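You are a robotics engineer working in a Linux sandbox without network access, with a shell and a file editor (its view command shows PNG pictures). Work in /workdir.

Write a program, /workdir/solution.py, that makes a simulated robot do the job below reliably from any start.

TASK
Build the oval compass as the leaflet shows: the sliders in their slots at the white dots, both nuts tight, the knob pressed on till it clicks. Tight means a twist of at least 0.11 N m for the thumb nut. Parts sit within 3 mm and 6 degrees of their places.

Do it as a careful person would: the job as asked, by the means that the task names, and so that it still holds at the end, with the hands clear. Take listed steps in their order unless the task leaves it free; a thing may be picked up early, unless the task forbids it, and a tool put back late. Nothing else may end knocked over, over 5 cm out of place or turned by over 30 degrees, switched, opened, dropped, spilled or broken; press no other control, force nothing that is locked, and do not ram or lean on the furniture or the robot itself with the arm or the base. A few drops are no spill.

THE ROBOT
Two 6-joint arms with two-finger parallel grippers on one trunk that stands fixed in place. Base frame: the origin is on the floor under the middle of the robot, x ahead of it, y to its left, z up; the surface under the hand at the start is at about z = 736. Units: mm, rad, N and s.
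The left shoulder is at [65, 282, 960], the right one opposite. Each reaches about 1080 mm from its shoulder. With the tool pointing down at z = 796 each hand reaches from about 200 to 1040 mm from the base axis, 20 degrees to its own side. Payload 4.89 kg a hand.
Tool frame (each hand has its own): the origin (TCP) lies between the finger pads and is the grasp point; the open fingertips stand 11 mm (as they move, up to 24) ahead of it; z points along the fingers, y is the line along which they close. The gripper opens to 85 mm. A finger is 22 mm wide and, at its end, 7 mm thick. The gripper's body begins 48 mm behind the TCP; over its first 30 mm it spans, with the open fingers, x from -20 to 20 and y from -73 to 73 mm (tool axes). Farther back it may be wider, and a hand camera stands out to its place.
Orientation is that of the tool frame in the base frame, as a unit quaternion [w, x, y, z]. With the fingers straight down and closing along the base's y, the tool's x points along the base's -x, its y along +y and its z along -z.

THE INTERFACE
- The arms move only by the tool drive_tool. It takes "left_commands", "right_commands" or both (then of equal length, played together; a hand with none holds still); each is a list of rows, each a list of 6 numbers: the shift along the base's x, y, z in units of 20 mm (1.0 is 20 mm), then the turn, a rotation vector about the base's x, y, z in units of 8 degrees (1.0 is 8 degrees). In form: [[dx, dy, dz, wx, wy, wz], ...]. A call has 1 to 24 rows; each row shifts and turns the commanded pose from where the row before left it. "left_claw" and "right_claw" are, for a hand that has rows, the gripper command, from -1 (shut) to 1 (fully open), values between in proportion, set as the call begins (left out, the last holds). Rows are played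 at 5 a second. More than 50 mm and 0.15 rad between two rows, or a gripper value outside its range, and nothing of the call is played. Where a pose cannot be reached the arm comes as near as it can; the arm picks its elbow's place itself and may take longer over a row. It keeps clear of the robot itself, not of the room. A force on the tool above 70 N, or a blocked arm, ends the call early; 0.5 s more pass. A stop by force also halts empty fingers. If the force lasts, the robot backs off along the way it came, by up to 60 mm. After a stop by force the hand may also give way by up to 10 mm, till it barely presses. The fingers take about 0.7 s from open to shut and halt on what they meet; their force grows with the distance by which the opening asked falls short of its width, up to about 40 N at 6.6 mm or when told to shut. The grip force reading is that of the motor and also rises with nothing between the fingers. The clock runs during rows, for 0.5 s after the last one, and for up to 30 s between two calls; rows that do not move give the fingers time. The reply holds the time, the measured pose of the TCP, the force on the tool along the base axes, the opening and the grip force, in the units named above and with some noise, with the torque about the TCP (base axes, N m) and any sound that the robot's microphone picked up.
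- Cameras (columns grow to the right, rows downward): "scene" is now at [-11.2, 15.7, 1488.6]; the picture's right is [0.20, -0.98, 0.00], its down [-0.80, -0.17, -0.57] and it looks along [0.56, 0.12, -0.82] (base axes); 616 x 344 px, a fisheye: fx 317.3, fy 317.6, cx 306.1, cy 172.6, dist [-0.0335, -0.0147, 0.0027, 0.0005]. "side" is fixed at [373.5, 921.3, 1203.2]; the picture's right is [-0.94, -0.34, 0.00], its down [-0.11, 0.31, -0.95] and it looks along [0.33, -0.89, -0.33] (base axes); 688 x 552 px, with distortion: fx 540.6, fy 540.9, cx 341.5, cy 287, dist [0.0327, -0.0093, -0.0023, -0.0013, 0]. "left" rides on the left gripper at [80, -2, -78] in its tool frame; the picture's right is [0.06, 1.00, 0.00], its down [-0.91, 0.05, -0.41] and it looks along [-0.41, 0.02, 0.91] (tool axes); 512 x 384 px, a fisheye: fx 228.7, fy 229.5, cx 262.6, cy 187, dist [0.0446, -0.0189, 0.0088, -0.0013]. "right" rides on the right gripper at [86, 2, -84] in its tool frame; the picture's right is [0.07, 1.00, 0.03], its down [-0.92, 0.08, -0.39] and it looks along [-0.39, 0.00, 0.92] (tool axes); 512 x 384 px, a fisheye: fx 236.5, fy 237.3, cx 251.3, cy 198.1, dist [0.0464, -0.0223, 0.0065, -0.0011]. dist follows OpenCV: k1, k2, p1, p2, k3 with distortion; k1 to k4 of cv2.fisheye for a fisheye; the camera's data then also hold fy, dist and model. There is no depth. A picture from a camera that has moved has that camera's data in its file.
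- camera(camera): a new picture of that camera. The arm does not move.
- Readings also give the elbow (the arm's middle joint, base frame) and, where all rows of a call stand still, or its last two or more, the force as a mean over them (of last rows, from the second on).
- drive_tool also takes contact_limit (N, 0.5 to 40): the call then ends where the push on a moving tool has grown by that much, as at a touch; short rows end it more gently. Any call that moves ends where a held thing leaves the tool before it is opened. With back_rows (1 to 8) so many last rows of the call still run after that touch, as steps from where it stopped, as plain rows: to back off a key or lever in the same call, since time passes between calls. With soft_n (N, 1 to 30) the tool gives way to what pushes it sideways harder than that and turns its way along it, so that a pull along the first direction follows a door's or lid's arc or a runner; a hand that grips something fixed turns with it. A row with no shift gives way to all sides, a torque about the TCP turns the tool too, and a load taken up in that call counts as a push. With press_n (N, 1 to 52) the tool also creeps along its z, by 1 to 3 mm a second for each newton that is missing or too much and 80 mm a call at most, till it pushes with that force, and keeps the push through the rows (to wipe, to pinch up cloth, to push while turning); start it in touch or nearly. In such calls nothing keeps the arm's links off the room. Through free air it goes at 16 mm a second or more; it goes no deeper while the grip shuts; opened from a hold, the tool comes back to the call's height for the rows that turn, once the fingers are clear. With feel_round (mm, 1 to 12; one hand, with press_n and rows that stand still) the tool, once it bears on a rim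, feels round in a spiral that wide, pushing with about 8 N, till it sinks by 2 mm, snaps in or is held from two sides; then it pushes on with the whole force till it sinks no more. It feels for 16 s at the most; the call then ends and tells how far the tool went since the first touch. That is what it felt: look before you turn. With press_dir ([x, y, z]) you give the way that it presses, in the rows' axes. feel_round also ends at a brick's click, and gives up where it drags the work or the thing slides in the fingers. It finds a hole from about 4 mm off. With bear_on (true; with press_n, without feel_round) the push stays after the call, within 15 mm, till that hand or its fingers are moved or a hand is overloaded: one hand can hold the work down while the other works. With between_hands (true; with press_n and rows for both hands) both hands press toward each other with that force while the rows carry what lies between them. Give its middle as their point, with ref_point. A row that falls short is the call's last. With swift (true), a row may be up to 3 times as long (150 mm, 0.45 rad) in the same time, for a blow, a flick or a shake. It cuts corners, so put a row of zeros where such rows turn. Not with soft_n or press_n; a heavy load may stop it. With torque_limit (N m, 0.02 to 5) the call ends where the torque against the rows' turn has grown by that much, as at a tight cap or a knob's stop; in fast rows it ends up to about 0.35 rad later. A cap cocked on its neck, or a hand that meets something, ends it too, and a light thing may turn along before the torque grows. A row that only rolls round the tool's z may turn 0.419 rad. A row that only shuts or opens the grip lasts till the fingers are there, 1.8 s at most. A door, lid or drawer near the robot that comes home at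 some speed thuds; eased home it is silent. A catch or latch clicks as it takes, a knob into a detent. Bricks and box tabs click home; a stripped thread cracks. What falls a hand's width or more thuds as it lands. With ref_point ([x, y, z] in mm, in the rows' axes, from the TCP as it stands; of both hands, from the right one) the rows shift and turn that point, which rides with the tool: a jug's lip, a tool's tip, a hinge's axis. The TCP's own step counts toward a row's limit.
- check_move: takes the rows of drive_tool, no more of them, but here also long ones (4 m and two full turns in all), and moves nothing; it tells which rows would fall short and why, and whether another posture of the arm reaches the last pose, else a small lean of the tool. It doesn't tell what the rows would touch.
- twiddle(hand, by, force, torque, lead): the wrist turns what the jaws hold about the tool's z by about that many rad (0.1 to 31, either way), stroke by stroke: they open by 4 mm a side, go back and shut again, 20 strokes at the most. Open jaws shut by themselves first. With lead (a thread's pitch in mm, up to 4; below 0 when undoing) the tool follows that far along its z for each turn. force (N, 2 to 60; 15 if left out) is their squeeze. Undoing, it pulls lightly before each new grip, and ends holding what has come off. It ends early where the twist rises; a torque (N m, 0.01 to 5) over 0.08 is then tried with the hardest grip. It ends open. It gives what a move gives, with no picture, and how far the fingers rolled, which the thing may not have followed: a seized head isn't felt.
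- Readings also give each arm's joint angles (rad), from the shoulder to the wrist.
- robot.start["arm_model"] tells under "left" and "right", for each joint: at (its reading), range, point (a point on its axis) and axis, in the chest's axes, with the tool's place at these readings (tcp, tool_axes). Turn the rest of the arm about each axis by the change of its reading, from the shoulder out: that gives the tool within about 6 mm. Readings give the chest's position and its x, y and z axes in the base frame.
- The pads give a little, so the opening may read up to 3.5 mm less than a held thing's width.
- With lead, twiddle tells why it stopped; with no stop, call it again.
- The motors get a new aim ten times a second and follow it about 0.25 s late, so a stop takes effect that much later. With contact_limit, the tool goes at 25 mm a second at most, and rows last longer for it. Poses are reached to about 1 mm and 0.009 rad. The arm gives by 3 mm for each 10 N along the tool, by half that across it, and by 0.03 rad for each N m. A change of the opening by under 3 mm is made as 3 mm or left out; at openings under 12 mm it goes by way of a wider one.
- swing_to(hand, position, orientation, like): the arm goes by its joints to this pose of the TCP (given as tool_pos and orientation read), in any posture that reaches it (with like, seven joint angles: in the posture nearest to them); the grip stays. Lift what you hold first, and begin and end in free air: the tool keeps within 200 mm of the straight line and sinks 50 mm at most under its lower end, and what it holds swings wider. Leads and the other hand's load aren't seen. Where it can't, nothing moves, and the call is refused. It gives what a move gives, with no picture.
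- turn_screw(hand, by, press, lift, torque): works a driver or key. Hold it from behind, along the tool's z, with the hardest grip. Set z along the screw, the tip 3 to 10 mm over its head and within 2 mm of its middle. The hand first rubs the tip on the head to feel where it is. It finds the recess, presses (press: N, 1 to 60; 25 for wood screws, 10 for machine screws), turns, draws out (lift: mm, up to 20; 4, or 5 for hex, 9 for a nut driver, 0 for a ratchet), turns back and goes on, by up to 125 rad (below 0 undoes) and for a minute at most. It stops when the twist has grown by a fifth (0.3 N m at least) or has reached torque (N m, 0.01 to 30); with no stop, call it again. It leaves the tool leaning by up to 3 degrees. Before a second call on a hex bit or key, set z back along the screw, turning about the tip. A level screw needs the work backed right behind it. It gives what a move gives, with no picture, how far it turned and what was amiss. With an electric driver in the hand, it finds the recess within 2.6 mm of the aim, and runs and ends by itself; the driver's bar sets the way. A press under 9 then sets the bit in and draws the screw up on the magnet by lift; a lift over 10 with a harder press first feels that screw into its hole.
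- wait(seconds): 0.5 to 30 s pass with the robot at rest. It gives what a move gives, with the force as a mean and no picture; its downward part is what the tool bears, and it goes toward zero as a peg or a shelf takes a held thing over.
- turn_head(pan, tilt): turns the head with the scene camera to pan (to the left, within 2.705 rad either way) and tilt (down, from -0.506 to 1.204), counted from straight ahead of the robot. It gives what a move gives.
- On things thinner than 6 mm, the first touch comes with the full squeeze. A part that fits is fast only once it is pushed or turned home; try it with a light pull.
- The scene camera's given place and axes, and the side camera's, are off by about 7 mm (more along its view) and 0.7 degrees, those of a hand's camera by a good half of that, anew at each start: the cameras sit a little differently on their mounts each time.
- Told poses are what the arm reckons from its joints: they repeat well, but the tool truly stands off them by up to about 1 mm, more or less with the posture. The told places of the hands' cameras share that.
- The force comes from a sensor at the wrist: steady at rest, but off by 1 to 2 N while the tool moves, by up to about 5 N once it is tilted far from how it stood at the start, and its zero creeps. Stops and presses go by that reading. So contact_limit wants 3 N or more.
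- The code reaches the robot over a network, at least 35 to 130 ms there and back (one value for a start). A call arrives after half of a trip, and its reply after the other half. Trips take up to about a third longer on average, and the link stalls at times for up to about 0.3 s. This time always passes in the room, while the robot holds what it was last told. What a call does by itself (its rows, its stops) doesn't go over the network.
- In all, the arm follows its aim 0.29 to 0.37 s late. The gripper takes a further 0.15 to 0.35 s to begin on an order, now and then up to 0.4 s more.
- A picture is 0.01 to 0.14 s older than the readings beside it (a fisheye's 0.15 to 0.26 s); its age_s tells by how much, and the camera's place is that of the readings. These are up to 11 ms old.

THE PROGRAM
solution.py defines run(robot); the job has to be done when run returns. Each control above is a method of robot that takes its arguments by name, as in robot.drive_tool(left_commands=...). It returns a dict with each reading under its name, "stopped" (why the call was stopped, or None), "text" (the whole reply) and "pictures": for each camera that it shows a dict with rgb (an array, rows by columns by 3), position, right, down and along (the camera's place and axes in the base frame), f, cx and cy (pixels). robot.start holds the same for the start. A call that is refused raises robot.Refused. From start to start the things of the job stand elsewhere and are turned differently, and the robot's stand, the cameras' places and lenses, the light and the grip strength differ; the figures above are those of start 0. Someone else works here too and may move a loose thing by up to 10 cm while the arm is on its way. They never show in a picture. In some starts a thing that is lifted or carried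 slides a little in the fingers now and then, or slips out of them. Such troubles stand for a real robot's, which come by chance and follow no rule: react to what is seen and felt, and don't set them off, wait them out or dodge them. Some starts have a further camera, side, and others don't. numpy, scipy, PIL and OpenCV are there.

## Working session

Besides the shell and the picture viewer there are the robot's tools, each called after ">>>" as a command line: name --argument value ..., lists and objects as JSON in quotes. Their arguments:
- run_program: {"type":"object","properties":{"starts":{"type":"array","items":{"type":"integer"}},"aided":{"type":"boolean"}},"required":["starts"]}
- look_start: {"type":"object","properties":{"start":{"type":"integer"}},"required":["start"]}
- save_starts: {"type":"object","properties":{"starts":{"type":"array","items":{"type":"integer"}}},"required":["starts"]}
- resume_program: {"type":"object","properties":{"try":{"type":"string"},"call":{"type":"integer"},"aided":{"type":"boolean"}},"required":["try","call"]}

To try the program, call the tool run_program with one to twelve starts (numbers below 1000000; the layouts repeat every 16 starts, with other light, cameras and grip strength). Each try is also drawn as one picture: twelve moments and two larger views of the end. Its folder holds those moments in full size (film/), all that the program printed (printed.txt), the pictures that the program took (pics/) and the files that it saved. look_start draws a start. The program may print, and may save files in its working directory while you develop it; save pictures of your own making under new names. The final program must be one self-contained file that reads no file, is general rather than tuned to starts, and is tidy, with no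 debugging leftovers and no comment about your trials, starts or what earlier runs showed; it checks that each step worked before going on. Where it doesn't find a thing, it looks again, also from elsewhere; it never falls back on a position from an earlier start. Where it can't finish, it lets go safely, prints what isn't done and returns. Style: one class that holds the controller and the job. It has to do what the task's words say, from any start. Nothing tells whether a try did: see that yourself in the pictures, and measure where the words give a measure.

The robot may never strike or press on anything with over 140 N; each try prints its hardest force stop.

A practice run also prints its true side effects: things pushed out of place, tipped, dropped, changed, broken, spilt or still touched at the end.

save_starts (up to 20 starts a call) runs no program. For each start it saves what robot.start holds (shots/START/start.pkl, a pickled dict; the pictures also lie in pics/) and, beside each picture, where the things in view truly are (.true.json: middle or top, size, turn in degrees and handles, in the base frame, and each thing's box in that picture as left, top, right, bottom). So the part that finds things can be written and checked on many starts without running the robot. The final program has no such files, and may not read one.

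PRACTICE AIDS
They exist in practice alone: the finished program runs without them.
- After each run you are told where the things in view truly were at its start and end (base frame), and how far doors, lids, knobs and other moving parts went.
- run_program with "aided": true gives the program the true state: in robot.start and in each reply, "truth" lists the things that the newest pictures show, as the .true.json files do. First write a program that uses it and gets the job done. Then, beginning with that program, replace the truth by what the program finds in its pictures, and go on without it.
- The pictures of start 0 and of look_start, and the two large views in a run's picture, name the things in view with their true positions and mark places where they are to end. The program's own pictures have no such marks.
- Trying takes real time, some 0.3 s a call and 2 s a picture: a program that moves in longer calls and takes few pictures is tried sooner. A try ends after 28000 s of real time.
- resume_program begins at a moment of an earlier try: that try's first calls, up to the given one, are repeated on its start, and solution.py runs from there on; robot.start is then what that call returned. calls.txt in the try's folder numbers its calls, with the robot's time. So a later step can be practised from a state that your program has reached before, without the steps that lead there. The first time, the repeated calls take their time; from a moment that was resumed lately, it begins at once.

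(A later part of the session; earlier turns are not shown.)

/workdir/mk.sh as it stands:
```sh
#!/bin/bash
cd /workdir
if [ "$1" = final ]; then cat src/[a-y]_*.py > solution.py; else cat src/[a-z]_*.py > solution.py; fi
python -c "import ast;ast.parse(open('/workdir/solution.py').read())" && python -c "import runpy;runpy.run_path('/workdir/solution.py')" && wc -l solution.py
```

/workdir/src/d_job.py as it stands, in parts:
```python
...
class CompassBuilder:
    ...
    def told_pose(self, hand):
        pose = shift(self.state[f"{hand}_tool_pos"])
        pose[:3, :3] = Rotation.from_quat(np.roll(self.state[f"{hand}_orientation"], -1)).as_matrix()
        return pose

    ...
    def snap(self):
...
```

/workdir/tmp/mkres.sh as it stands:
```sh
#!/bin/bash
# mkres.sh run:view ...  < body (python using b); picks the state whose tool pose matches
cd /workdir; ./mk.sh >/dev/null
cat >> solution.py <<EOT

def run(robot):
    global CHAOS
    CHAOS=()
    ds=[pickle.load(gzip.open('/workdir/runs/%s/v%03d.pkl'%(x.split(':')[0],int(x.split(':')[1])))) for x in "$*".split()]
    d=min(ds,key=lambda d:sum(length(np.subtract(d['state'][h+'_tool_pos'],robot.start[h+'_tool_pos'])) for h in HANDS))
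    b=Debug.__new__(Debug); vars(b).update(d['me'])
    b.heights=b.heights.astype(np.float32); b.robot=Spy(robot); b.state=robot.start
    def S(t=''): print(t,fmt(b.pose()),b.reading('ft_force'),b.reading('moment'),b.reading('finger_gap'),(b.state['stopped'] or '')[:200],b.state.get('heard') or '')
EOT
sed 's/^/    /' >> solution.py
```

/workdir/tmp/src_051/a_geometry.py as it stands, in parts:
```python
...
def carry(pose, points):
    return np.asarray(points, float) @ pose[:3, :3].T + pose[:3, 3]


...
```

View /workdir/tmp/x.png

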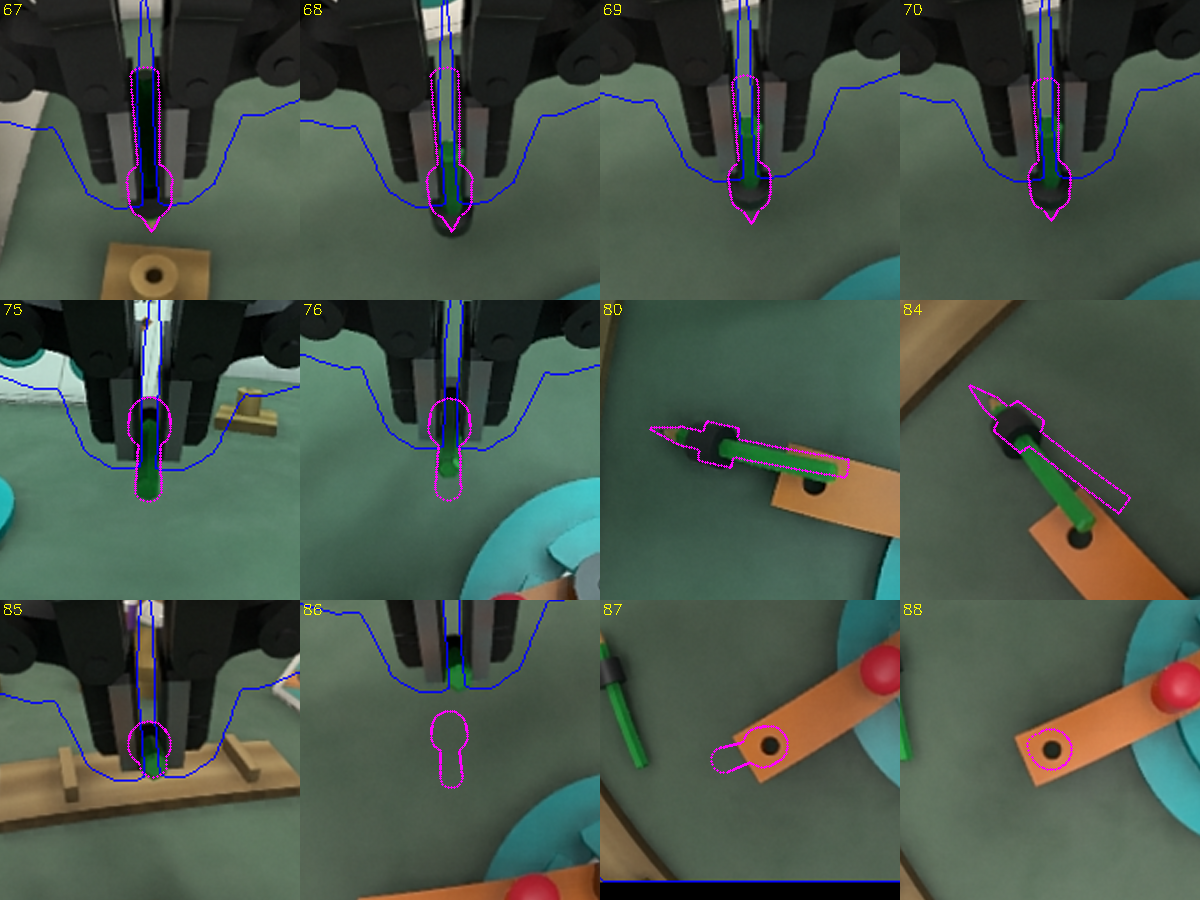

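```bash
cd /workdir && n=$(grep -m1 "fit_knob () -> " runs/054_start372/log.txt | awk '{print $1}'); tmp/lg 054_start372 $n $((n+22)) 'sight_part|align|probe|fit .*(disc|nut)|see_disc' 185 | grep -v '^ [a-z]' | tail -32; tmp/mkres.sh 054_start371:68 <<'EOF'
v=b.snap(); S('start')
t=[t for t in b.robot.truth if 'collared' in t['name']][0]
print(t, carry(inv(b.told_pose(b.hand)),t['centre']).round(1), 'nominal', carry(inv(b.grip.tool),(0,0,38*b.scale)).round(1))
EOF
```

```text
405 870 snap v76 left <[691.6 11.2 106.7] h77.9 t179.7>
405 870 see_arm (v76) -> True arm <[708. 72.3 15.3] h-12.3 t0.3>(0.71, 0.66) disc h-67.4
405 870 true_up () -> None 
405 870 fit_knob () -> None 
409 884 snap v77 right <[980.6 -4.4 211.7] h-169.6 t139.8>
411 887 snap v78 right <[1039.6 -77.9 163.8] h-169.5 t140.0>
411 887 fit ((v77, v78), pencil, <[1024.3 -66.7 13.5] h-158.1 t0.0>, (6, 6, 0.10, 0, 0, 12)) -> (<[1024.9 -66.3 13.5] h-157.8 t0.0>, 0.92) 
411 887 measure (pencil, (v77, v78), (sight(0.87 [1025. -67. 64.]), sight(0.89 [1024. -67. 64.]))) -> True pencil <[1024.9 -66.3 13.5] h-157.8 t0.0>
411 887 choose_grip (pencil, <[773.9 57.9 0.9] h-12.3 t0.0>, 6) -> (right, grip(lean 38 cost 17.9 direct True at [7.6 0. 39.7])) 
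413 894 drive 16 c4 <[1017.7 -66.9 71.4] h-173.2 t142.3> F [1.7, -2.9, -1.4] M 0.3 gap 18.6 
414 896 drive 2 0 {} <[1017.7 -66.9 71.4] h-173.2 t142.3> F [1.6, -2.6, -1.3] M 0.27 gap 6.1 
414 896 grasp (pencil, grip(lean 38 cost 17.9 direct True at [7.5 0. 39.])) -> None 
416 899 snap v79 right <[1017.5 -66.8 132.9] h-173.2 t142.3>
416 899 fit ((v79), pencil, <[1024.3 -65.5 75.] h7.2 t0.6>, (1, 1, 8, 0, 6, 0.50)) -> (<[1024.6 -65.7 76.] h7.2 t1.0>, 0.95) 
416 899 fit ((v79), pencil, <[1024.3 -65.5 75.] h7.2 t0.6>, (1, 1, 8, 0, 6, 0.50)) -> (<[1024.6 -65.7 76.] h7.2 t1.0>, 0.95) 
416 899 fit ((v79), pencil, <[1024.3 -65.5 66.] h7.2 t0.6>, (1, 1, 8, 0, 6, 0.50)) -> (<[1022.4 -65.8 71.8] h7.2 t1.3>, 0.48) 
416 899 see_held (v79) -> None pencil <[1024.6 -65.7 76.] h7.2 t1.0>
417 902 drive 28 None {} <[896.9 -4.5 65.7] h-141.2 t157.9> F [0.9, -1.4, -1.2] M 0.12 gap 0.0 the held thing left the tool; the comm 
417 902 fit_pencil () RAISED the pencil left the fingers
419 905 recover () -> None 
421 908 snap v80 right <[889.4 50.8 185.6] h-163.4 t153.7>
423 911 snap v81 right <[996.6 -7.3 115.2] h-164.5 t144.3>
423 911 fit ((v80, v81), pencil, <[951.5 -31.9 10.] h-132.3 t95.5>, (6, 6, 0.10, 0, 0, 12)) -> (<[947.2 -34.2 10.] h-134.6 t95.5>, 0.79) 
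423 911 fit ((v80, v81), pencil, <[1019.6 42.8 10.] h47.7 t95.5>, (6, 6, 0.10, 0, 0, 12)) -> (<[1018.8 44.6 10.] h50.0 t95.5>, 0.48) 
423 911 measure (pencil, (v80, v81), (sight(0.71 [984. 3. 5.]), sight(0.69 [986. 5. 5.]))) -> True pencil <[947.2 -34.2 10.] h-134.6 t95.5>
423 911 choose_grip (pencil, <[773.9 57.9 0.9] h-12.3 t0.0>, 6) RAISED no hand can take the pencil as it lies
423 911 fit_pencil () RAISED no hand can take the pencil as it lies
425 914 recover () -> None 
427 919 snap v82 right <[580.8 -38.5 229.9] h168.7 t179.9>
```

>>> resume_program --try "054_start371" --call 368 --aided true

```text
start 371: the program ran to its end; ended at 826 s after 1 calls; force stops 0; side effects: oval pencil is still touched; picture: runs/055_start371/film.png
truly, at the start (base frame, mm): slotted disc middle [802.0, 49.0, 755.0], turned -11.0 degrees; stud slider middle [557.0, -118.0, 761.0], turned 166.0 degrees; stud slider middle [733.0, -264.0, 761.0], turned 156.0 degrees; drawing arm middle [802.0, 256.0, 755.0], turned -27.0 degrees; collared pencil middle [916.0, -240.0, 798.0], turned -104.0 degrees; thumb nut middle [834.0, -201.0, 754.0], turned 91.0 degrees; thumb nut middle [710.0, -307.0, 754.0], turned -65.0 degrees; guide knob middle [576.0, -285.0, 756.0], turned -22.0 degrees; set case middle [677.0, -559.0, 752.0], turned -105.0 degrees; arm rest middle [841.0, 175.0, 757.0], turned -107.0 degrees; pencil holder middle [916.0, -240.0, 765.0], turned -104.0 degrees; stem cap middle [723.0, 363.0, 774.0], turned -74.0 degrees; set case middle [678.0, -662.0, 752.0], turned -92.0 degrees; stem cap middle [714.0, 397.0, 774.0], turned -74.0 degrees; stem cap middle [766.0, 375.0, 774.0], turned -74.0 degrees
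truly, at the end (base frame, mm): slotted disc middle [699.0, -3.0, 755.0], turned 4.0 degrees; stud slider middle [728.0, -1.0, 769.0], turned -180.0 degrees; stud slider middle [702.0, -42.0, 769.0], turned -87.0 degrees; drawing arm middle [739.0, 18.0, 771.0], turned 58.0 degrees; collared pencil middle [815.0, 13.0, 798.0], turned -151.0 degrees; thumb nut middle [702.0, -42.0, 776.0], turned -16.0 degrees; thumb nut middle [728.0, -1.0, 776.0], turned -156.0 degrees; guide knob middle [748.0, 32.0, 780.0], turned -163.0 degrees; arm rest middle [841.0, 175.0, 757.0], turned -107.0 degrees; leaflet middle [1081.0, 37.0, 877.0], turned -101.0 degrees; pencil holder middle [916.0, -240.0, 765.0], turned -104.0 degrees; lead tube middle [924.0, 300.0, 790.0], turned -40.0 degrees; lead tube middle [888.0, 331.0, 790.0], turned -40.0 degrees; lead tube middle [954.0, 335.0, 790.0], turned -40.0 degrees; tube block middle [936.0, 350.0, 762.0], turned -40.0 degrees; stem cap middle [704.0, 432.0, 774.0], turned -74.0 degrees
start <[817.4  10.7  85.1] h148.4 t179.8> [0.2, -0.1, 0.0] [0.0, 0.04, 0.0] 6.1  
{'name': 'collared pencil', 'centre': [815.0, 13.0, 798.0], 'size': [15.0, 15.0, 73.0], 'yaw': -151.0, 'tilt': 13, 'foot_top_z': [760.0, 836.0]} [ 3.2  0.6 35. ] nominal [ 0.4  0.1 22.3]
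```

```bash
cd /workdir && cat mk.sh && wc -l src/* && cat src/a_geometry.py
```

```text
#!/bin/bash
cd /workdir
if [ "$1" = final ]; then cat src/[a-y]_*.py > solution.py; else cat src/[a-z]_*.py > solution.py; fi
python -c "import ast;ast.parse(open('/workdir/solution.py').read())" && python -c "import runpy;runpy.run_path('/workdir/solution.py')" && wc -l solution.py
   327 src/a_geometry.py
   221 src/b_vision.py
   270 src/c_search.py
  1077 src/d_job.py
    79 src/z_debug.py
  1974 total
"""Builds the oval compass: disc, two sliders, drawing arm, two nuts, knob and pencil.

Lengths are in mm and poses are 4 x 4 matrices. The parts' shapes are given for a kit of
scale 1; the scale of the kit at hand is measured on the disc's white dots.
"""
import itertools
from contextlib import suppress
from operator import itemgetter
from types import SimpleNamespace

import cv2
import numpy as np
from numpy.linalg import inv
from scipy import ndimage
from scipy.optimize import least_squares
from scipy.spatial import cKDTree
from scipy.spatial.transform import Rotation

HANDS = ("left", "right")
SIDE = {"left": 1.0, "right": -1.0}
X, Y, Z = np.eye(3)
DOWN = np.diag([-1.0, 1.0, -1.0, 1.0])
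first = itemgetter(0)


# ---------------------------------------------------------------- geometry

def shift(*offset):
    pose = np.eye(4)
    pose[:3, 3] = np.hstack(offset)
    return pose


def spin(rotation_vector):
    pose = np.eye(4)
    pose[:3, :3] = cv2.Rodrigues(np.asarray(rotation_vector, float))[0]
    return pose


def turn(axis, degrees):
    return spin(axis * np.radians(degrees))


def raised(pose, height):
    return shift(0, 0, height) @ pose


def resized(pose, scale):
    return shift(pose[:3, 3] * (scale - 1)) @ pose


def carry(pose, points):
    return np.asarray(points, float) @ pose[:3, :3].T + pose[:3, 3]


def carry_each(poses, points):
    return np.asarray(points, float) @ poses[:, :3, :3].transpose(0, 2, 1) + poses[:, None, :3, 3]


def length(vectors):
    return np.linalg.norm(vectors, axis=-1)


def unit(vectors):
    return vectors / (length(vectors)[..., None] + 1e-12)


def wrap(degrees, period=360.0):
    return (degrees + period / 2) % period - period / 2


def heading(vector):
    return np.degrees(np.arctan2(vector[1], vector[0]))


def angle_between(u, v):
    return np.degrees(np.arccos(np.clip(np.sum(unit(u) * unit(v), axis=-1), -1, 1)))


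def level(pose):
    """The pose with its place and heading kept and its lean taken out."""
    return shift(pose[:3, 3]) @ turn(Z, heading(pose[:3, 0]))


def twists(step):
    return np.array([turn(Z, angle) for angle in range(0, 360, step)])


def passing_distance(points, start, ends):
    """How near, seen from above, each line from the start to one of the ends comes to the points."""
    lines, offsets = (ends - start)[..., None, :2], (points - start[..., None, :])[..., :2]
    shares = np.clip(np.sum(offsets * lines, -1) / (np.sum(lines ** 2, -1) + 1e-9), 0, 1)
    return length(offsets - shares[..., None] * lines).min(-1)


def circle(radius, z, x=0.0, count=32):
    angles = np.arange(count) * 2 * np.pi / count
    return np.c_[x + radius * np.cos(angles), radius * np.sin(angles), np.full(count, z)]


def turned(*profile, x=0.0):
    """A convex body of revolution, from (radius, height) pairs."""
    return np.vstack([circle(radius, z, x) for radius, z in profile])


def block(quarter, low, high):
    """A convex prism, from the corners of one quarter of its outline."""
    return np.array([(sx * x, sy * y, z) for x, y in quarter
                     for sx in (-1, 1) for sy in (-1, 1) for z in (low, high)], float)


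# ---------------------------------------------------------------- the kit

DISC_RADIUS, PLATFORM_RADIUS, SLOT_FLOOR, DISC_TOP, SLOT_ENTRY = 78.0, 55.5, 8.0, 16.0, 71.5
DOTS = np.array([(-14, -40, DISC_TOP), (14, -40, DISC_TOP),
                 (30, -14, DISC_TOP), (30, 14, DISC_TOP)])
NECK_TOP, STUD_TOP, ARM_TOP, PIN_TOP = 8.5, 28.5, 6.0, 17.0
NUT_TOP, KNOB_TOP, COLLAR_FOOT, PENCIL_IN_HOLDER = 14.0, 24.0, 21.0, 14.5
STUD_WIDTH, NUT_WIDTH, KNOB_WIDTH = 6.0, 24.6, 18.0
STUD_HOLES, PIN, PENCIL_HOLE = (-72.5, -22.5), 17.5, 72.5
THREAD_LENGTH, THREAD_PITCH = 6.0, 1.0

# Places on the disc. A slider's x points out of its slot.
SLIDER_SEATS = (shift(0, -40, SLOT_FLOOR) @ turn(Z, -90), shift(30, 0, SLOT_FLOOR))


def swung(degrees):
    """The arm's pose on the disc when it is swung by this much from where the leaflet has it."""
    bearing = heading((30, 40)) - degrees
    return (shift(0, -50 * np.sin(np.radians(bearing)), SLOT_FLOOR + NECK_TOP) @ turn(Z, bearing)
            @ shift(-STUD_HOLES[0], 0, 0))


ARM_SEAT = swung(0)

# Each part is a union of convex bodies; its origin is the middle of its underside.
BODIES = {
    "disc": [np.vstack([circle(DISC_RADIUS, z, count=96) for z in (2, SLOT_FLOOR)]),
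             turned((PLATFORM_RADIUS, SLOT_FLOOR), (PLATFORM_RADIUS, DISC_TOP))],
    "slider": [block([(14, 6), (10, 8)], 0, 4.2), block([(14, 2.6), (10, 4.6)], 4.2, NECK_TOP),
               turned((3, NECK_TOP), (3, 27), (1.9, STUD_TOP))],
    "arm": [block([(84.5, 11)], 0, ARM_TOP), turned((3, ARM_TOP), (3, 15.5), (1.8, PIN_TOP), x=PIN)],
    "nut": [turned((7, 0), (7, 4.5)), turned((12.45, 4.5), (12.45, NUT_TOP))],
    "knob": [turned((9, 0), (9, 21), (5.5, KNOB_TOP))],
    "pencil": [turned((3.5, 33), (3.5, 76)), turned((7.6, COLLAR_FOOT), (7.6, 33)),
               turned((0.3, 0), (3.5, 12), (3.5, COLLAR_FOOT))],
}
# How many of its bodies make a part's outline, and the least and most area that its colour covers.
OUTLINED = {"disc": 1, "slider": 3, "arm": 2, "nut": 2, "knob": 1, "pencil": 2}
AREA = {"slider": (140, 800), "arm": (900, 6000), "nut": (170, 900), "knob": (140, 750),
        "pencil": (60, 1100)}
# The kind that a part is most easily taken for, and how much brighter than the table it looks.
RIVAL = {"slider": "nut", "nut": "slider"}
SHINE = {"slider": (0.3, 9), "nut": (-9, 0.1)}
# Rims of the holes that show dark.
HOLES = {
    "arm": [circle(3.4, ARM_TOP, x) for x in STUD_HOLES] + [circle(3.9, ARM_TOP, PENCIL_HOLE)],
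    "nut": [circle(3.2, NUT_TOP)],
}
# The ways in which a part can rest, the upright one first.
RESTS = {
    "disc": [np.eye(4)],
    "slider": [np.eye(4), shift(0, 0, 8.7) @ turn(X, 102), shift(0, 0, 14) @ turn(Y, 90)],
    "arm": [shift(0, 0, height) @ turn(X, roll)
            for height, roll in ((0, 0), (11, 90), (11, -90), (12.4, 131), (12.4, -131))],
    "nut": [np.eye(4), shift(0, 0, 12.4) @ turn(Y, 90), shift(0, 0, NUT_TOP) @ turn(Y, 180)],
    "knob": [np.eye(4), shift(0, 0, 9) @ turn(Y, 90), shift(0, 0, KNOB_TOP) @ turn(Y, 180)],
    "pencil": [shift(0, 0, PENCIL_IN_HOLDER), shift(0, 0, 10.7) @ turn(Y, 95.5)],
}
# Further ways in which it can rest on the disc: on the rim, on the top, or with an edge in a slot.
PERCHES = {kind: [raised(rest, height) for rest in RESTS[kind] for height in (SLOT_FLOOR, DISC_TOP)]
           for kind in ("slider", "nut", "knob", "pencil")}
PERCHES["slider"] += [shift(0, 0, 13.9) @ turn(X, 51), shift(0, 0, 15.3) @ turn(X, 70)]
# The turn about its own z after which a part counts as the same.
SYMMETRY = {"disc": 360, "slider": 180, "arm": 360, "nut": 15, "knob": 15, "pencil": 15}


def shape(kind, scale):
    """The bodies that make a part's outline."""
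    return [body * scale for body in BODIES[kind][:OUTLINED[kind]]]


def coloured(kind, scale):
    """The bodies that have the colour by which a part is told."""
    return [turned((4.2, 33), (4.2, 76)) * scale] if kind == "pencil" else shape(kind, scale)


def middle_of(kind):
    corners = np.vstack(coloured(kind, 1))
    return (corners.min(0) + corners.max(0)) / 2


def holds(point, angles, width, depth, face=(11, 0), floor=1.0, cost=0.0, play=12.0, cants=(0,)):
    """Ways to hold a part: the jaws open by `play` more than its `width` and close on `point`,
    with their tips up to `depth` beyond it and no lower on the part than `floor`. What they close
    on reaches as far aside and up from the point as `face` says. With a cant, the part is put down
    leaning by that much, and rights itself."""
    return [SimpleNamespace(point=np.array(point, float), angle=angle, width=width, depth=depth,
                            face=face, floor=floor, cost=cost + 0.4 * abs(cant), play=play, cant=cant)
            for angle in angles for cant in cants]


HOLDS = {
    "disc": sum((holds(carry(turn(Z, angle), (0, 31.5, DISC_TOP)), (angle, angle + 180), 50.5, 5.5,
                       floor=9.5, play=5.5) for angle in (0, 90, 180, 270)), []),
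    "slider": (holds((0, 0, 19), (0, 180), STUD_WIDTH, 7.5, (0, 6), floor=5.5)
               + holds((0, 0, 21), (90, 270), STUD_WIDTH, 9.5, (0, 4), floor=9, cost=12)
               + holds((0, 0, 10.5), (90, 270), 28, 4, (0, 0), cost=12, cants=(22, -22))),
    "arm": sum((holds((x, 0, ARM_TOP), (0, 180), 22, 5, cost=abs(x + 10) / 8)
                for x in range(-70, 71, 15)), []),
    "nut": holds((0, 0, 9), (0, 180), NUT_WIDTH, 4, (3, 4), cants=(0, 22, -22)),
    "knob": holds((0, 0, 14), (0, 180), KNOB_WIDTH, 6, (2, 5)),
    "pencil": (holds((0, 0, 53), (0, 180), 7, 17, (1, 11), floor=35)
               + holds((0, 0, 44), (0, 180), 7, 8, (1, 14), floor=35, cost=7)
               + holds((0, 0, 27), (0, 180), 15.2, 5, (2, 0), floor=35, cost=5)),
}


# ---------------------------------------------------------------- the robot's build

TABLE_GUESS = 738.0
LEFT_SHOULDER = np.array([60.0, 420.0, 960.0 - TABLE_GUESS])
HAND_LENGTH, WRIST_OFFSET, WRIST_LINK, ARM_REACH, ROLL_REACH = 242.0, 134.0, 100.0, 797.0, 2.85
STIFFNESS = 2.8  # N for each mm that the arm gives along the tool


def tip_length(gap):
    """How far the fingertips stand ahead of the TCP at this opening."""
    return float(np.interp(gap, (0, 12, 25, 40, 60, 85), (24.2, 24.5, 24.0, 22.6, 18.9, 11.2)))


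def gripper_bodies(gap):
    """Fingers, linkages and palm as convex bodies in the tool frame."""
    inner, tip = gap / 2, tip_length(gap)
    finger = [(11, inner, tip), (11, inner + 7.5, tip), (11, inner + 14, tip - 8),
              (11, inner + 16, tip - 23), (11, inner, tip - 38), (12, inner + 18, tip - 38)]
    linkage = [(14, inner, tip - 38), (14, inner + 22, tip - 38), (14, inner + 42, tip - 50),
               (20, inner, tip - 50), (20, min(inner + 55, 75), -55), (20, 0, -55)]
    bodies = [np.array([(sx * x, sy * y, z) for x, y, z in body for sx in (-1, 0, 1)], float)
              for body in (finger, linkage) for sy in (-1, 1)]
    return bodies + [np.vstack([block([(20, 45)], -78, -48), block([(30, 60)], -80, -70)])]


def hand_points(gap):
    """Points that span the gripper, its camera and the wrist, in the tool frame."""
    camera = [(x, y, z) for x in (65, 87, 108) for y in (-22, 0, 22) for z in (-68, -108)]
    wrist = [circle(radius, z, count=10) for radius, z in ((42, -85), (45, -150), (60, -242))]
    return np.vstack(gripper_bodies(gap) + wrist + [camera])


def clears_table(poses):
    """Whether at all these tool poses everything behind the fingers stays off the table."""
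    points = hand_points(30)
    return carry_each(poses, points[points[:, 2] < 0])[..., 2].min() > 8


def wrist_axes(hand, places, aheads):
    """For tools at these places that point these ways: the tool's x and y at zero roll, the end
    of the forearm as seen from the shoulder, and the normal of the plane that the arm bends in."""
    wrist = places - HAND_LENGTH * aheads - LEFT_SHOULDER * (1, SIDE[hand], 1)
    offset = np.arcsin(WRIST_OFFSET / np.maximum(length(wrist[..., :2]), WRIST_OFFSET))
    bearing = np.arctan2(wrist[..., 1], wrist[..., 0]) + SIDE[hand] * offset
    normal = np.stack([-np.sin(bearing), np.cos(bearing), 0 * bearing], -1)
    x = unit(np.cross(normal, aheads))
    return x, np.cross(aheads, x), wrist + WRIST_LINK * x + SIDE[hand] * WRIST_OFFSET * normal, normal


def roll_of(hand, poses):
    x, y, _, _ = wrist_axes(hand, poses[..., :3, 3], poses[..., :3, 2])
    return np.arctan2(np.sum(poses[..., :3, 0] * y, -1), np.sum(poses[..., :3, 0] * x, -1))


def in_reach(hand, poses, headroom=40.0):
    """Whether the arm takes these tool poses with ease, with its wrist well over the table and
    away from the other arm."""
    aheads = poses[..., :3, 2]
    _, _, forearm, normal = wrist_axes(hand, poses[..., :3, 3], aheads)
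    return ((length(forearm + headroom * Z) < ARM_REACH) & (length(forearm[..., :2]) > 280)
            & (forearm[..., 2] + LEFT_SHOULDER[2] > 140) & (np.abs(roll_of(hand, poses)) < ROLL_REACH)
            & (np.abs(np.sum(aheads * normal, -1)) < 0.8) & (aheads[..., 2] < -0.3)
            & (SIDE[hand] * (poses[..., 1, 3] - HAND_LENGTH * aheads[..., 1]) > -360))


def overreach(hand, poses):
    """For each tool pose, the level step by which it lies beyond the arm's length."""
    forearm = wrist_axes(hand, poses[:, :3, 3], poses[:, :3, 2])[2]
    excess = length(forearm[:, :2]) - np.sqrt(ARM_REACH ** 2 - forearm[:, 2] ** 2)
    return unit(forearm * (X + Y)) * np.maximum(excess, 0)[:, None]


def reaches_down(hand, places):
    """Whether the hand can work at these places with its fingers straight down."""
    poses = np.tile(DOWN, np.shape(places)[:-1] + (1, 1))
    poses[..., :3, 3] = places * (X + Y) + 60 * Z
    return in_reach(hand, poses)


def way(hand, start, end, count):
    """Poses on a straight way between two, on which the wrist's roll stays within its range."""
    shares = np.linspace(0, 1, count + 1)[:, None]
    places, aheads = (start[:3, i] + shares * (end[:3, i] - start[:3, i]) for i in (3, 2))
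    rolls = roll_of(hand, start) * (1 - shares) + roll_of(hand, end) * shares
    x, y, _, _ = wrist_axes(hand, places, unit(aheads))
    x = x * np.cos(rolls) + y * np.sin(rolls)
    poses = np.tile(np.eye(4), (count + 1, 1, 1))
    poses[:, :3] = np.stack([x, np.cross(unit(aheads), x), unit(aheads), places], -1)
    return poses


def rows_between(hand, start, end, step):
    """The rows of drive_tool that lead from one pose to another, `step` mm at most in each."""
    count = max(1, int(np.ceil(length(end[:3, 3] - start[:3, 3]) / step)))
    while True:
        poses = way(hand, start, end, count)
        turns = Rotation.from_matrix(poses[1:, :3, :3] @ poses[:-1, :3, :3].transpose(0, 2, 1))
        if turns.magnitude().max() < 0.145:
            shifts = np.diff(poses[:, :3, 3], axis=0)
            return np.c_[shifts / 20, turns.as_rotvec(degrees=True) / 8].tolist()
        count += 1


def rolling(angle):
    """The rows that roll an upright tool about its own z by this angle, in rad."""
    count = max(1, int(np.ceil(abs(angle) / 0.4)))
    return [[0, 0, 0, 0, 0, -np.degrees(angle / count) / 8]] * count
```

```bash
cd /workdir && cat src/b_vision.py
```

```text
# ---------------------------------------------------------------- pictures

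def read_picture(picture):
    """A view: the picture's colours, its lens and the camera's pose as it is told."""
    u, _, vt = np.linalg.svd(np.array([picture[k] for k in ("right", "down", "along")], float).T)
    told = shift(picture["position"])
    told[:3, :3] = u @ vt
    rgb = np.asarray(picture["rgb"], np.float32)
    logs = np.log(cv2.GaussianBlur(rgb, (0, 0), 0.7) + 10)
    tint = np.dstack([logs[..., 0] - logs[..., 1], logs[..., 2] - logs[..., 1], logs.mean(2)])
    return SimpleNamespace(
        rgb=rgb, tint=tint, told=told, pose=told, dist=np.asarray(picture["dist"], float)[:4],
        focal=np.array([picture["f"], picture.get("fy", picture["f"])]),
        centre=np.array([picture["cx"], picture["cy"]]))


def lens_stretch(view, angle):
    return np.polyval(np.r_[view.dist[::-1], 1], angle ** 2)


def project(view, points):
    local = (np.asarray(points, float) - view.pose[:3, 3]) @ view.pose[:3, :3]
    radius = length(local[..., :2]) + 1e-9
    angle = np.arctan2(radius, local[..., 2])
    spread = angle * lens_stretch(view, np.minimum(angle, 1.5)) / radius
    return view.centre + view.focal * local[..., :2] * spread[..., None]


def sight(view, pixels):
    """The directions, in the base frame, in which these pixels look."""
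    flat = (np.asarray(pixels, float) - view.centre) / view.focal
    angle = bent = length(flat)
    for _ in range(5):
        angle = bent / lens_stretch(view, angle)
    local = np.concatenate([unit(flat) * np.sin(angle)[..., None], np.cos(angle)[..., None]], -1)
    return local @ view.pose[:3, :3].T


def at_height(view, pixels, z):
    rays, eye = sight(view, pixels), view.pose[:3, 3]
    return eye + rays * ((z - eye[2]) / np.minimum(rays[..., 2], -0.05))[..., None]


def sample(image, pixels):
    """The image's values at these pixels; zero outside it."""
    pixels = np.asarray(pixels, np.float32)
    count = pixels.size // 2
    rows = np.resize(pixels, (count // 512 + 1, 512, 2))
    values = cv2.remap(np.asarray(image, np.float32), rows, None, cv2.INTER_LINEAR)
    return values.reshape((-1,) + image.shape[2:])[:count].reshape(pixels.shape[:-1] + image.shape[2:])


def grow(mask, pixels):
    """The mask widened by so many pixels, or narrowed where the number is negative."""
    kernel = cv2.getStructuringElement(cv2.MORPH_ELLIPSE, (2 * abs(pixels) + 1,) * 2)
    return (cv2.dilate if pixels > 0 else cv2.erode)(mask.astype(np.uint8), kernel) > 0


def patches(mask, least):
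    """The pixels (column, row) of each connected patch of at least this size."""
    _, labels, stats, _ = cv2.connectedComponentsWithStats(mask.astype(np.uint8))
    return [np.argwhere(labels[y:y + h, x:x + w] == i)[:, ::-1] + (x, y)
            for i, (x, y, w, h, area) in enumerate(stats) if i > 0 and area >= least]


def flatten(view, points, towards):
    """A projection about the line of sight to `towards` in which straight lines stay straight."""
    ahead = unit(towards - view.pose[:3, 3])
    across = unit(np.cross(view.pose[:3, 1], ahead))
    local = (points - view.pose[:3, 3]) @ np.array([across, np.cross(ahead, across), ahead]).T
    return local[:, :2] / np.maximum(local[:, 2:], 1.0)


def rim(view, body):
    """The corners of a convex body that lie on its outline, in order."""
    flat = flatten(view, body, body.mean(0)).astype(np.float32)
    return body[cv2.convexHull(flat * 1000, returnPoints=False)[:, 0]]


def along_loop(corners, spacing):
    """Evenly spaced points of a closed polygon, and its direction at each."""
    closed = np.vstack([corners, corners[:1]])
    steps = np.diff(closed, axis=0)
    gone = np.r_[0, np.cumsum(length(steps))]
    marks = np.linspace(0, gone[-1], max(int(gone[-1] / spacing), 8), endpoint=False) + 1e-3
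    side = np.searchsorted(gone, marks) - 1
    return closed[side] + unit(steps[side]) * (marks - gone[side])[:, None], unit(steps[side])


def draw(view, bodies):
    """The mask of the pixels that these convex bodies cover."""
    mask = np.zeros(view.rgb.shape[:2], np.uint8)
    for body in bodies:
        loop = project(view, along_loop(rim(view, body), 1.5)[0])
        loop += 0.4 * unit(loop.mean(0) - loop)
        cv2.fillPoly(mask, [np.round(loop * 8).astype(np.int32)], 1, shift=3)
    return mask > 0


def sort_colours(view, table_tint):
    """Sorts the view's pixels by how their colour differs from the table's. A kind of part gets
    several masks, since sheen and shade change its look."""
    red, blue = (view.tint[..., i] - table_tint[i] for i in (0, 1))
    calm_red, calm_blue = (cv2.GaussianBlur(c, (0, 0), 0.9) for c in (red, blue))
    like_table = (np.abs(calm_red + 0.03) < 0.13) & (np.abs(calm_blue) < 0.12) & view.clear
    light = view.tint[..., 2]
    usual = np.median(light[like_table]) if like_table.any() else table_tint[2]
    weight, total = (cv2.blur(cv2.blur(like_table * c, (41, 41)), (41, 41))
                     for c in (np.ones_like(light), light))
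    shine = light - (total + 0.02 * usual) / (weight + 0.02)
    grey = (red > -0.1) & (red < 0.45) & (blue > -0.08) & (blue < 0.4) & (red - blue < 0.33)
    greens = [(red < -0.12) & (blue < hue * red) & (red + blue < -0.35) for hue in (0.25, 0.5)]
    neutral = grey & ((shine < -0.6) | (shine > 0.28) | (calm_red + calm_blue > 0.15))
    warmth = np.where(grey, 0, red - np.minimum(blue, 0) * 0.3)
    glow = cv2.GaussianBlur(view.rgb[..., 0], (0, 0), 1.0) * (warmth > 0.3)
    brightest = glow > 0.85 * cv2.dilate(cv2.erode(glow, np.ones((7, 7))), np.ones((121, 121)))
    view.shine = shine
    view.table = like_table & (shine < 0.28) & (shine > -0.6)
    view.teal = (red < np.clip(0.4 * blue, 0, 0.1) - 0.25) & ~greens[0] & view.clear
    view.masks = {"slider": [neutral & (shine > least) for least in (0.08, -0.3)],
                  "nut": [neutral & (shine < most) for most in (0.5, 0.08)],
                  "pencil": greens,
                  "arm": [warmth > least for least in (0.3, 0.6, 0.9)] + [brightest & (shine > 0.2)],
                  "knob": [(red > 0.65) & (blue > -0.3 * red), (red > 0.9) & (blue > -0.55 * red)]}


def outline(view, bodies, holes, spacing):
    """Points on the outline of a union of convex bodies and on the rims of its holes, with their
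    pixels, the outward normals in the picture and which of them belong to a hole."""
    middle = np.vstack(bodies).mean(0)
    rims = [rim(view, body) for body in bodies]
    found = []
    for i, corners in enumerate(rims + holes):
        is_hole = i >= len(rims)
        points, ways = along_loop(corners, 0.8 if is_hole else spacing)
        pixels = project(view, points)
        normals = unit(project(view, points + 0.1 * ways) - pixels)[:, ::-1] * (1, -1)
        normals *= np.sign(np.sum(normals * (pixels - pixels.mean(0)))) * (-1 if is_hole else 1)
        shows = np.ones(len(points), bool)
        flat = flatten(view, points, middle)
        for other in ([] if is_hole else rims[:i] + rims[i + 1:]):
            fence = flatten(view, other, middle)
            out = unit(np.roll(fence, -1, 0) - fence)[:, ::-1] * (1, -1)
            out *= np.sign(np.sum(out * (fence - fence.mean(0))))
            shows &= (flat @ out.T - np.sum(fence * out, 1)).max(1) > 0.001
        found.append([a[shows] for a in (points, pixels, normals, np.full(len(points), is_hole))])
    return [np.concatenate(column) for column in zip(*found)]


def find_edges(view, pixels, normals, is_hole, inside, clear, reach):
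    """How far along each normal the part's true edge lies, and whether one was found there.
    The part's colours are learnt from the pixels `inside`, the background's from around them."""
    weights = np.array([1.0, 1.0, 0.45], np.float32)
    steps = np.arange(-reach - 2.5, reach + 2.75, 0.5)
    lines = pixels[:, None] + normals[:, None] * steps[:, None]
    tints = sample(view.tint, lines)
    distances = []
    for region in (grow(inside, -1), grow(inside, reach + 7) & ~grow(inside, 2)):
        colours = view.tint[region & clear] * weights
        if len(colours) < 12:
            return np.zeros(len(pixels)), np.zeros(len(pixels), bool)
        colours = colours[np.linspace(0, len(colours) - 1, 300).astype(int)]
        distances.append(cKDTree(colours).query(tints * weights, [10])[0][..., 0] ** 3 + 1e-9)
    likeness = distances[1] / (distances[0] + distances[1])
    likeness[is_hole] = 1.5 * tints[is_hole, :, 2]
    sums = np.cumsum(likeness, 1)
    fall = (sums[:, 4:-6] - sums[:, :-10] - sums[:, 9:-1] + sums[:, 5:-5]) / 4
    best = np.argmax(fall - 0.15 * np.abs(steps[5:-5]) / reach, 1)
    offsets = steps[5:-5][best]
    found = fall[np.arange(len(best)), best] > 0.35
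    fine = np.linspace(-2, 2, 9)
    for _ in range(2):
        lines = pixels[:, None] + normals[:, None] * (offsets[:, None] + fine)[..., None]
        colours = sample(view.rgb, lines)
        colours = colours + 2 * (colours @ (0.3, 0.59, 0.11))[..., None]
        change = colours[:, 0] - colours[:, -1]
        share = np.einsum("nkc,nc->nk", colours - colours[:, -1:], change)
        share /= np.sum(change ** 2, 1)[:, None] + 1
        offsets = offsets + np.clip(0.5 * (share.sum(1) - 0.5) - 2, -0.8, 0.8)
    return offsets, found & (sample(clear, lines).min(1) > 0.9)


def fit_pose(views, bodies, pose, slack, holes=(), hidden=(), reaches=(7, 4, 2, 2), pivot=None):
    """Moves a pose till the bodies' outline lies on the edges in the views.

    `slack` tells how far it may plausibly be off, along (mm) and about (degrees) the axes of
    `pivot`. What the `hidden` bodies cover is left out. Returns the pose and the share of the
    visible outline that has an edge on it."""
    pivot = shift(carry(pose, np.vstack(bodies).mean(0))) if pivot is None else pivot
    slack = np.r_[slack[:3], np.radians(slack[3:])] + 1e-6
    spacing = max(0.8, np.ptp(np.vstack(bodies), axis=0).max() / 70)
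    clear = [view.clear & ~grow(draw(view, hidden), 3) for view in views]
    moved, match = np.zeros(6), 0.0
    for reach in reaches:
        placed, rims = [carry(pose, b) for b in bodies], [carry(pose, h) for h in holes]
        slopes, errors, visible = [], [], 0
        for view, open_pixels in zip(views, clear):
            facing = unit(view.pose[:3, 3] - pose[:3, 3]) @ pose[:3, 2] > 0.4 and reach <= 4
            points, pixels, normals, is_hole = outline(view, placed, rims if facing else [], spacing)
            offsets, found = find_edges(view, pixels, normals, is_hole, draw(view, placed),
                                        open_pixels, reach)
            visible += np.sum(found | (sample(grow(open_pixels, -3), pixels) > 0.5))
            axes, levers = pivot[:3, :3].T, points - pivot[:3, 3]
            motions = [axis + 0 * levers for axis in axes] + [np.cross(axis, levers) for axis in axes]
            slope = np.sum((project(view, points + 1e-4 * np.array(motions)) - pixels) * normals, 2)
            slopes.append(slope.T[found] / 1e-4)
            errors.append(offsets[found])
        slopes, errors = np.vstack(slopes), np.concatenate(errors)
        if len(errors) < 12:
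            return pose, 0.0
        step = np.zeros(6)
        for width in np.geomspace(reach, 0.25 * reach, 6):
            weight = 0.5 / (1 + ((errors - slopes @ step) / width) ** 2) ** 2
            step = np.linalg.solve(slopes.T @ (slopes * weight[:, None]) + np.diag(slack ** -2),
                                   slopes.T @ (errors * weight) - moved / slack ** 2)
        moved += step
        pose = pivot @ shift(step[:3]) @ spin(step[3:]) @ inv(pivot) @ pose
        match = np.sum(np.abs(errors - slopes @ step) < 1.0) / visible
    return pose, match
```

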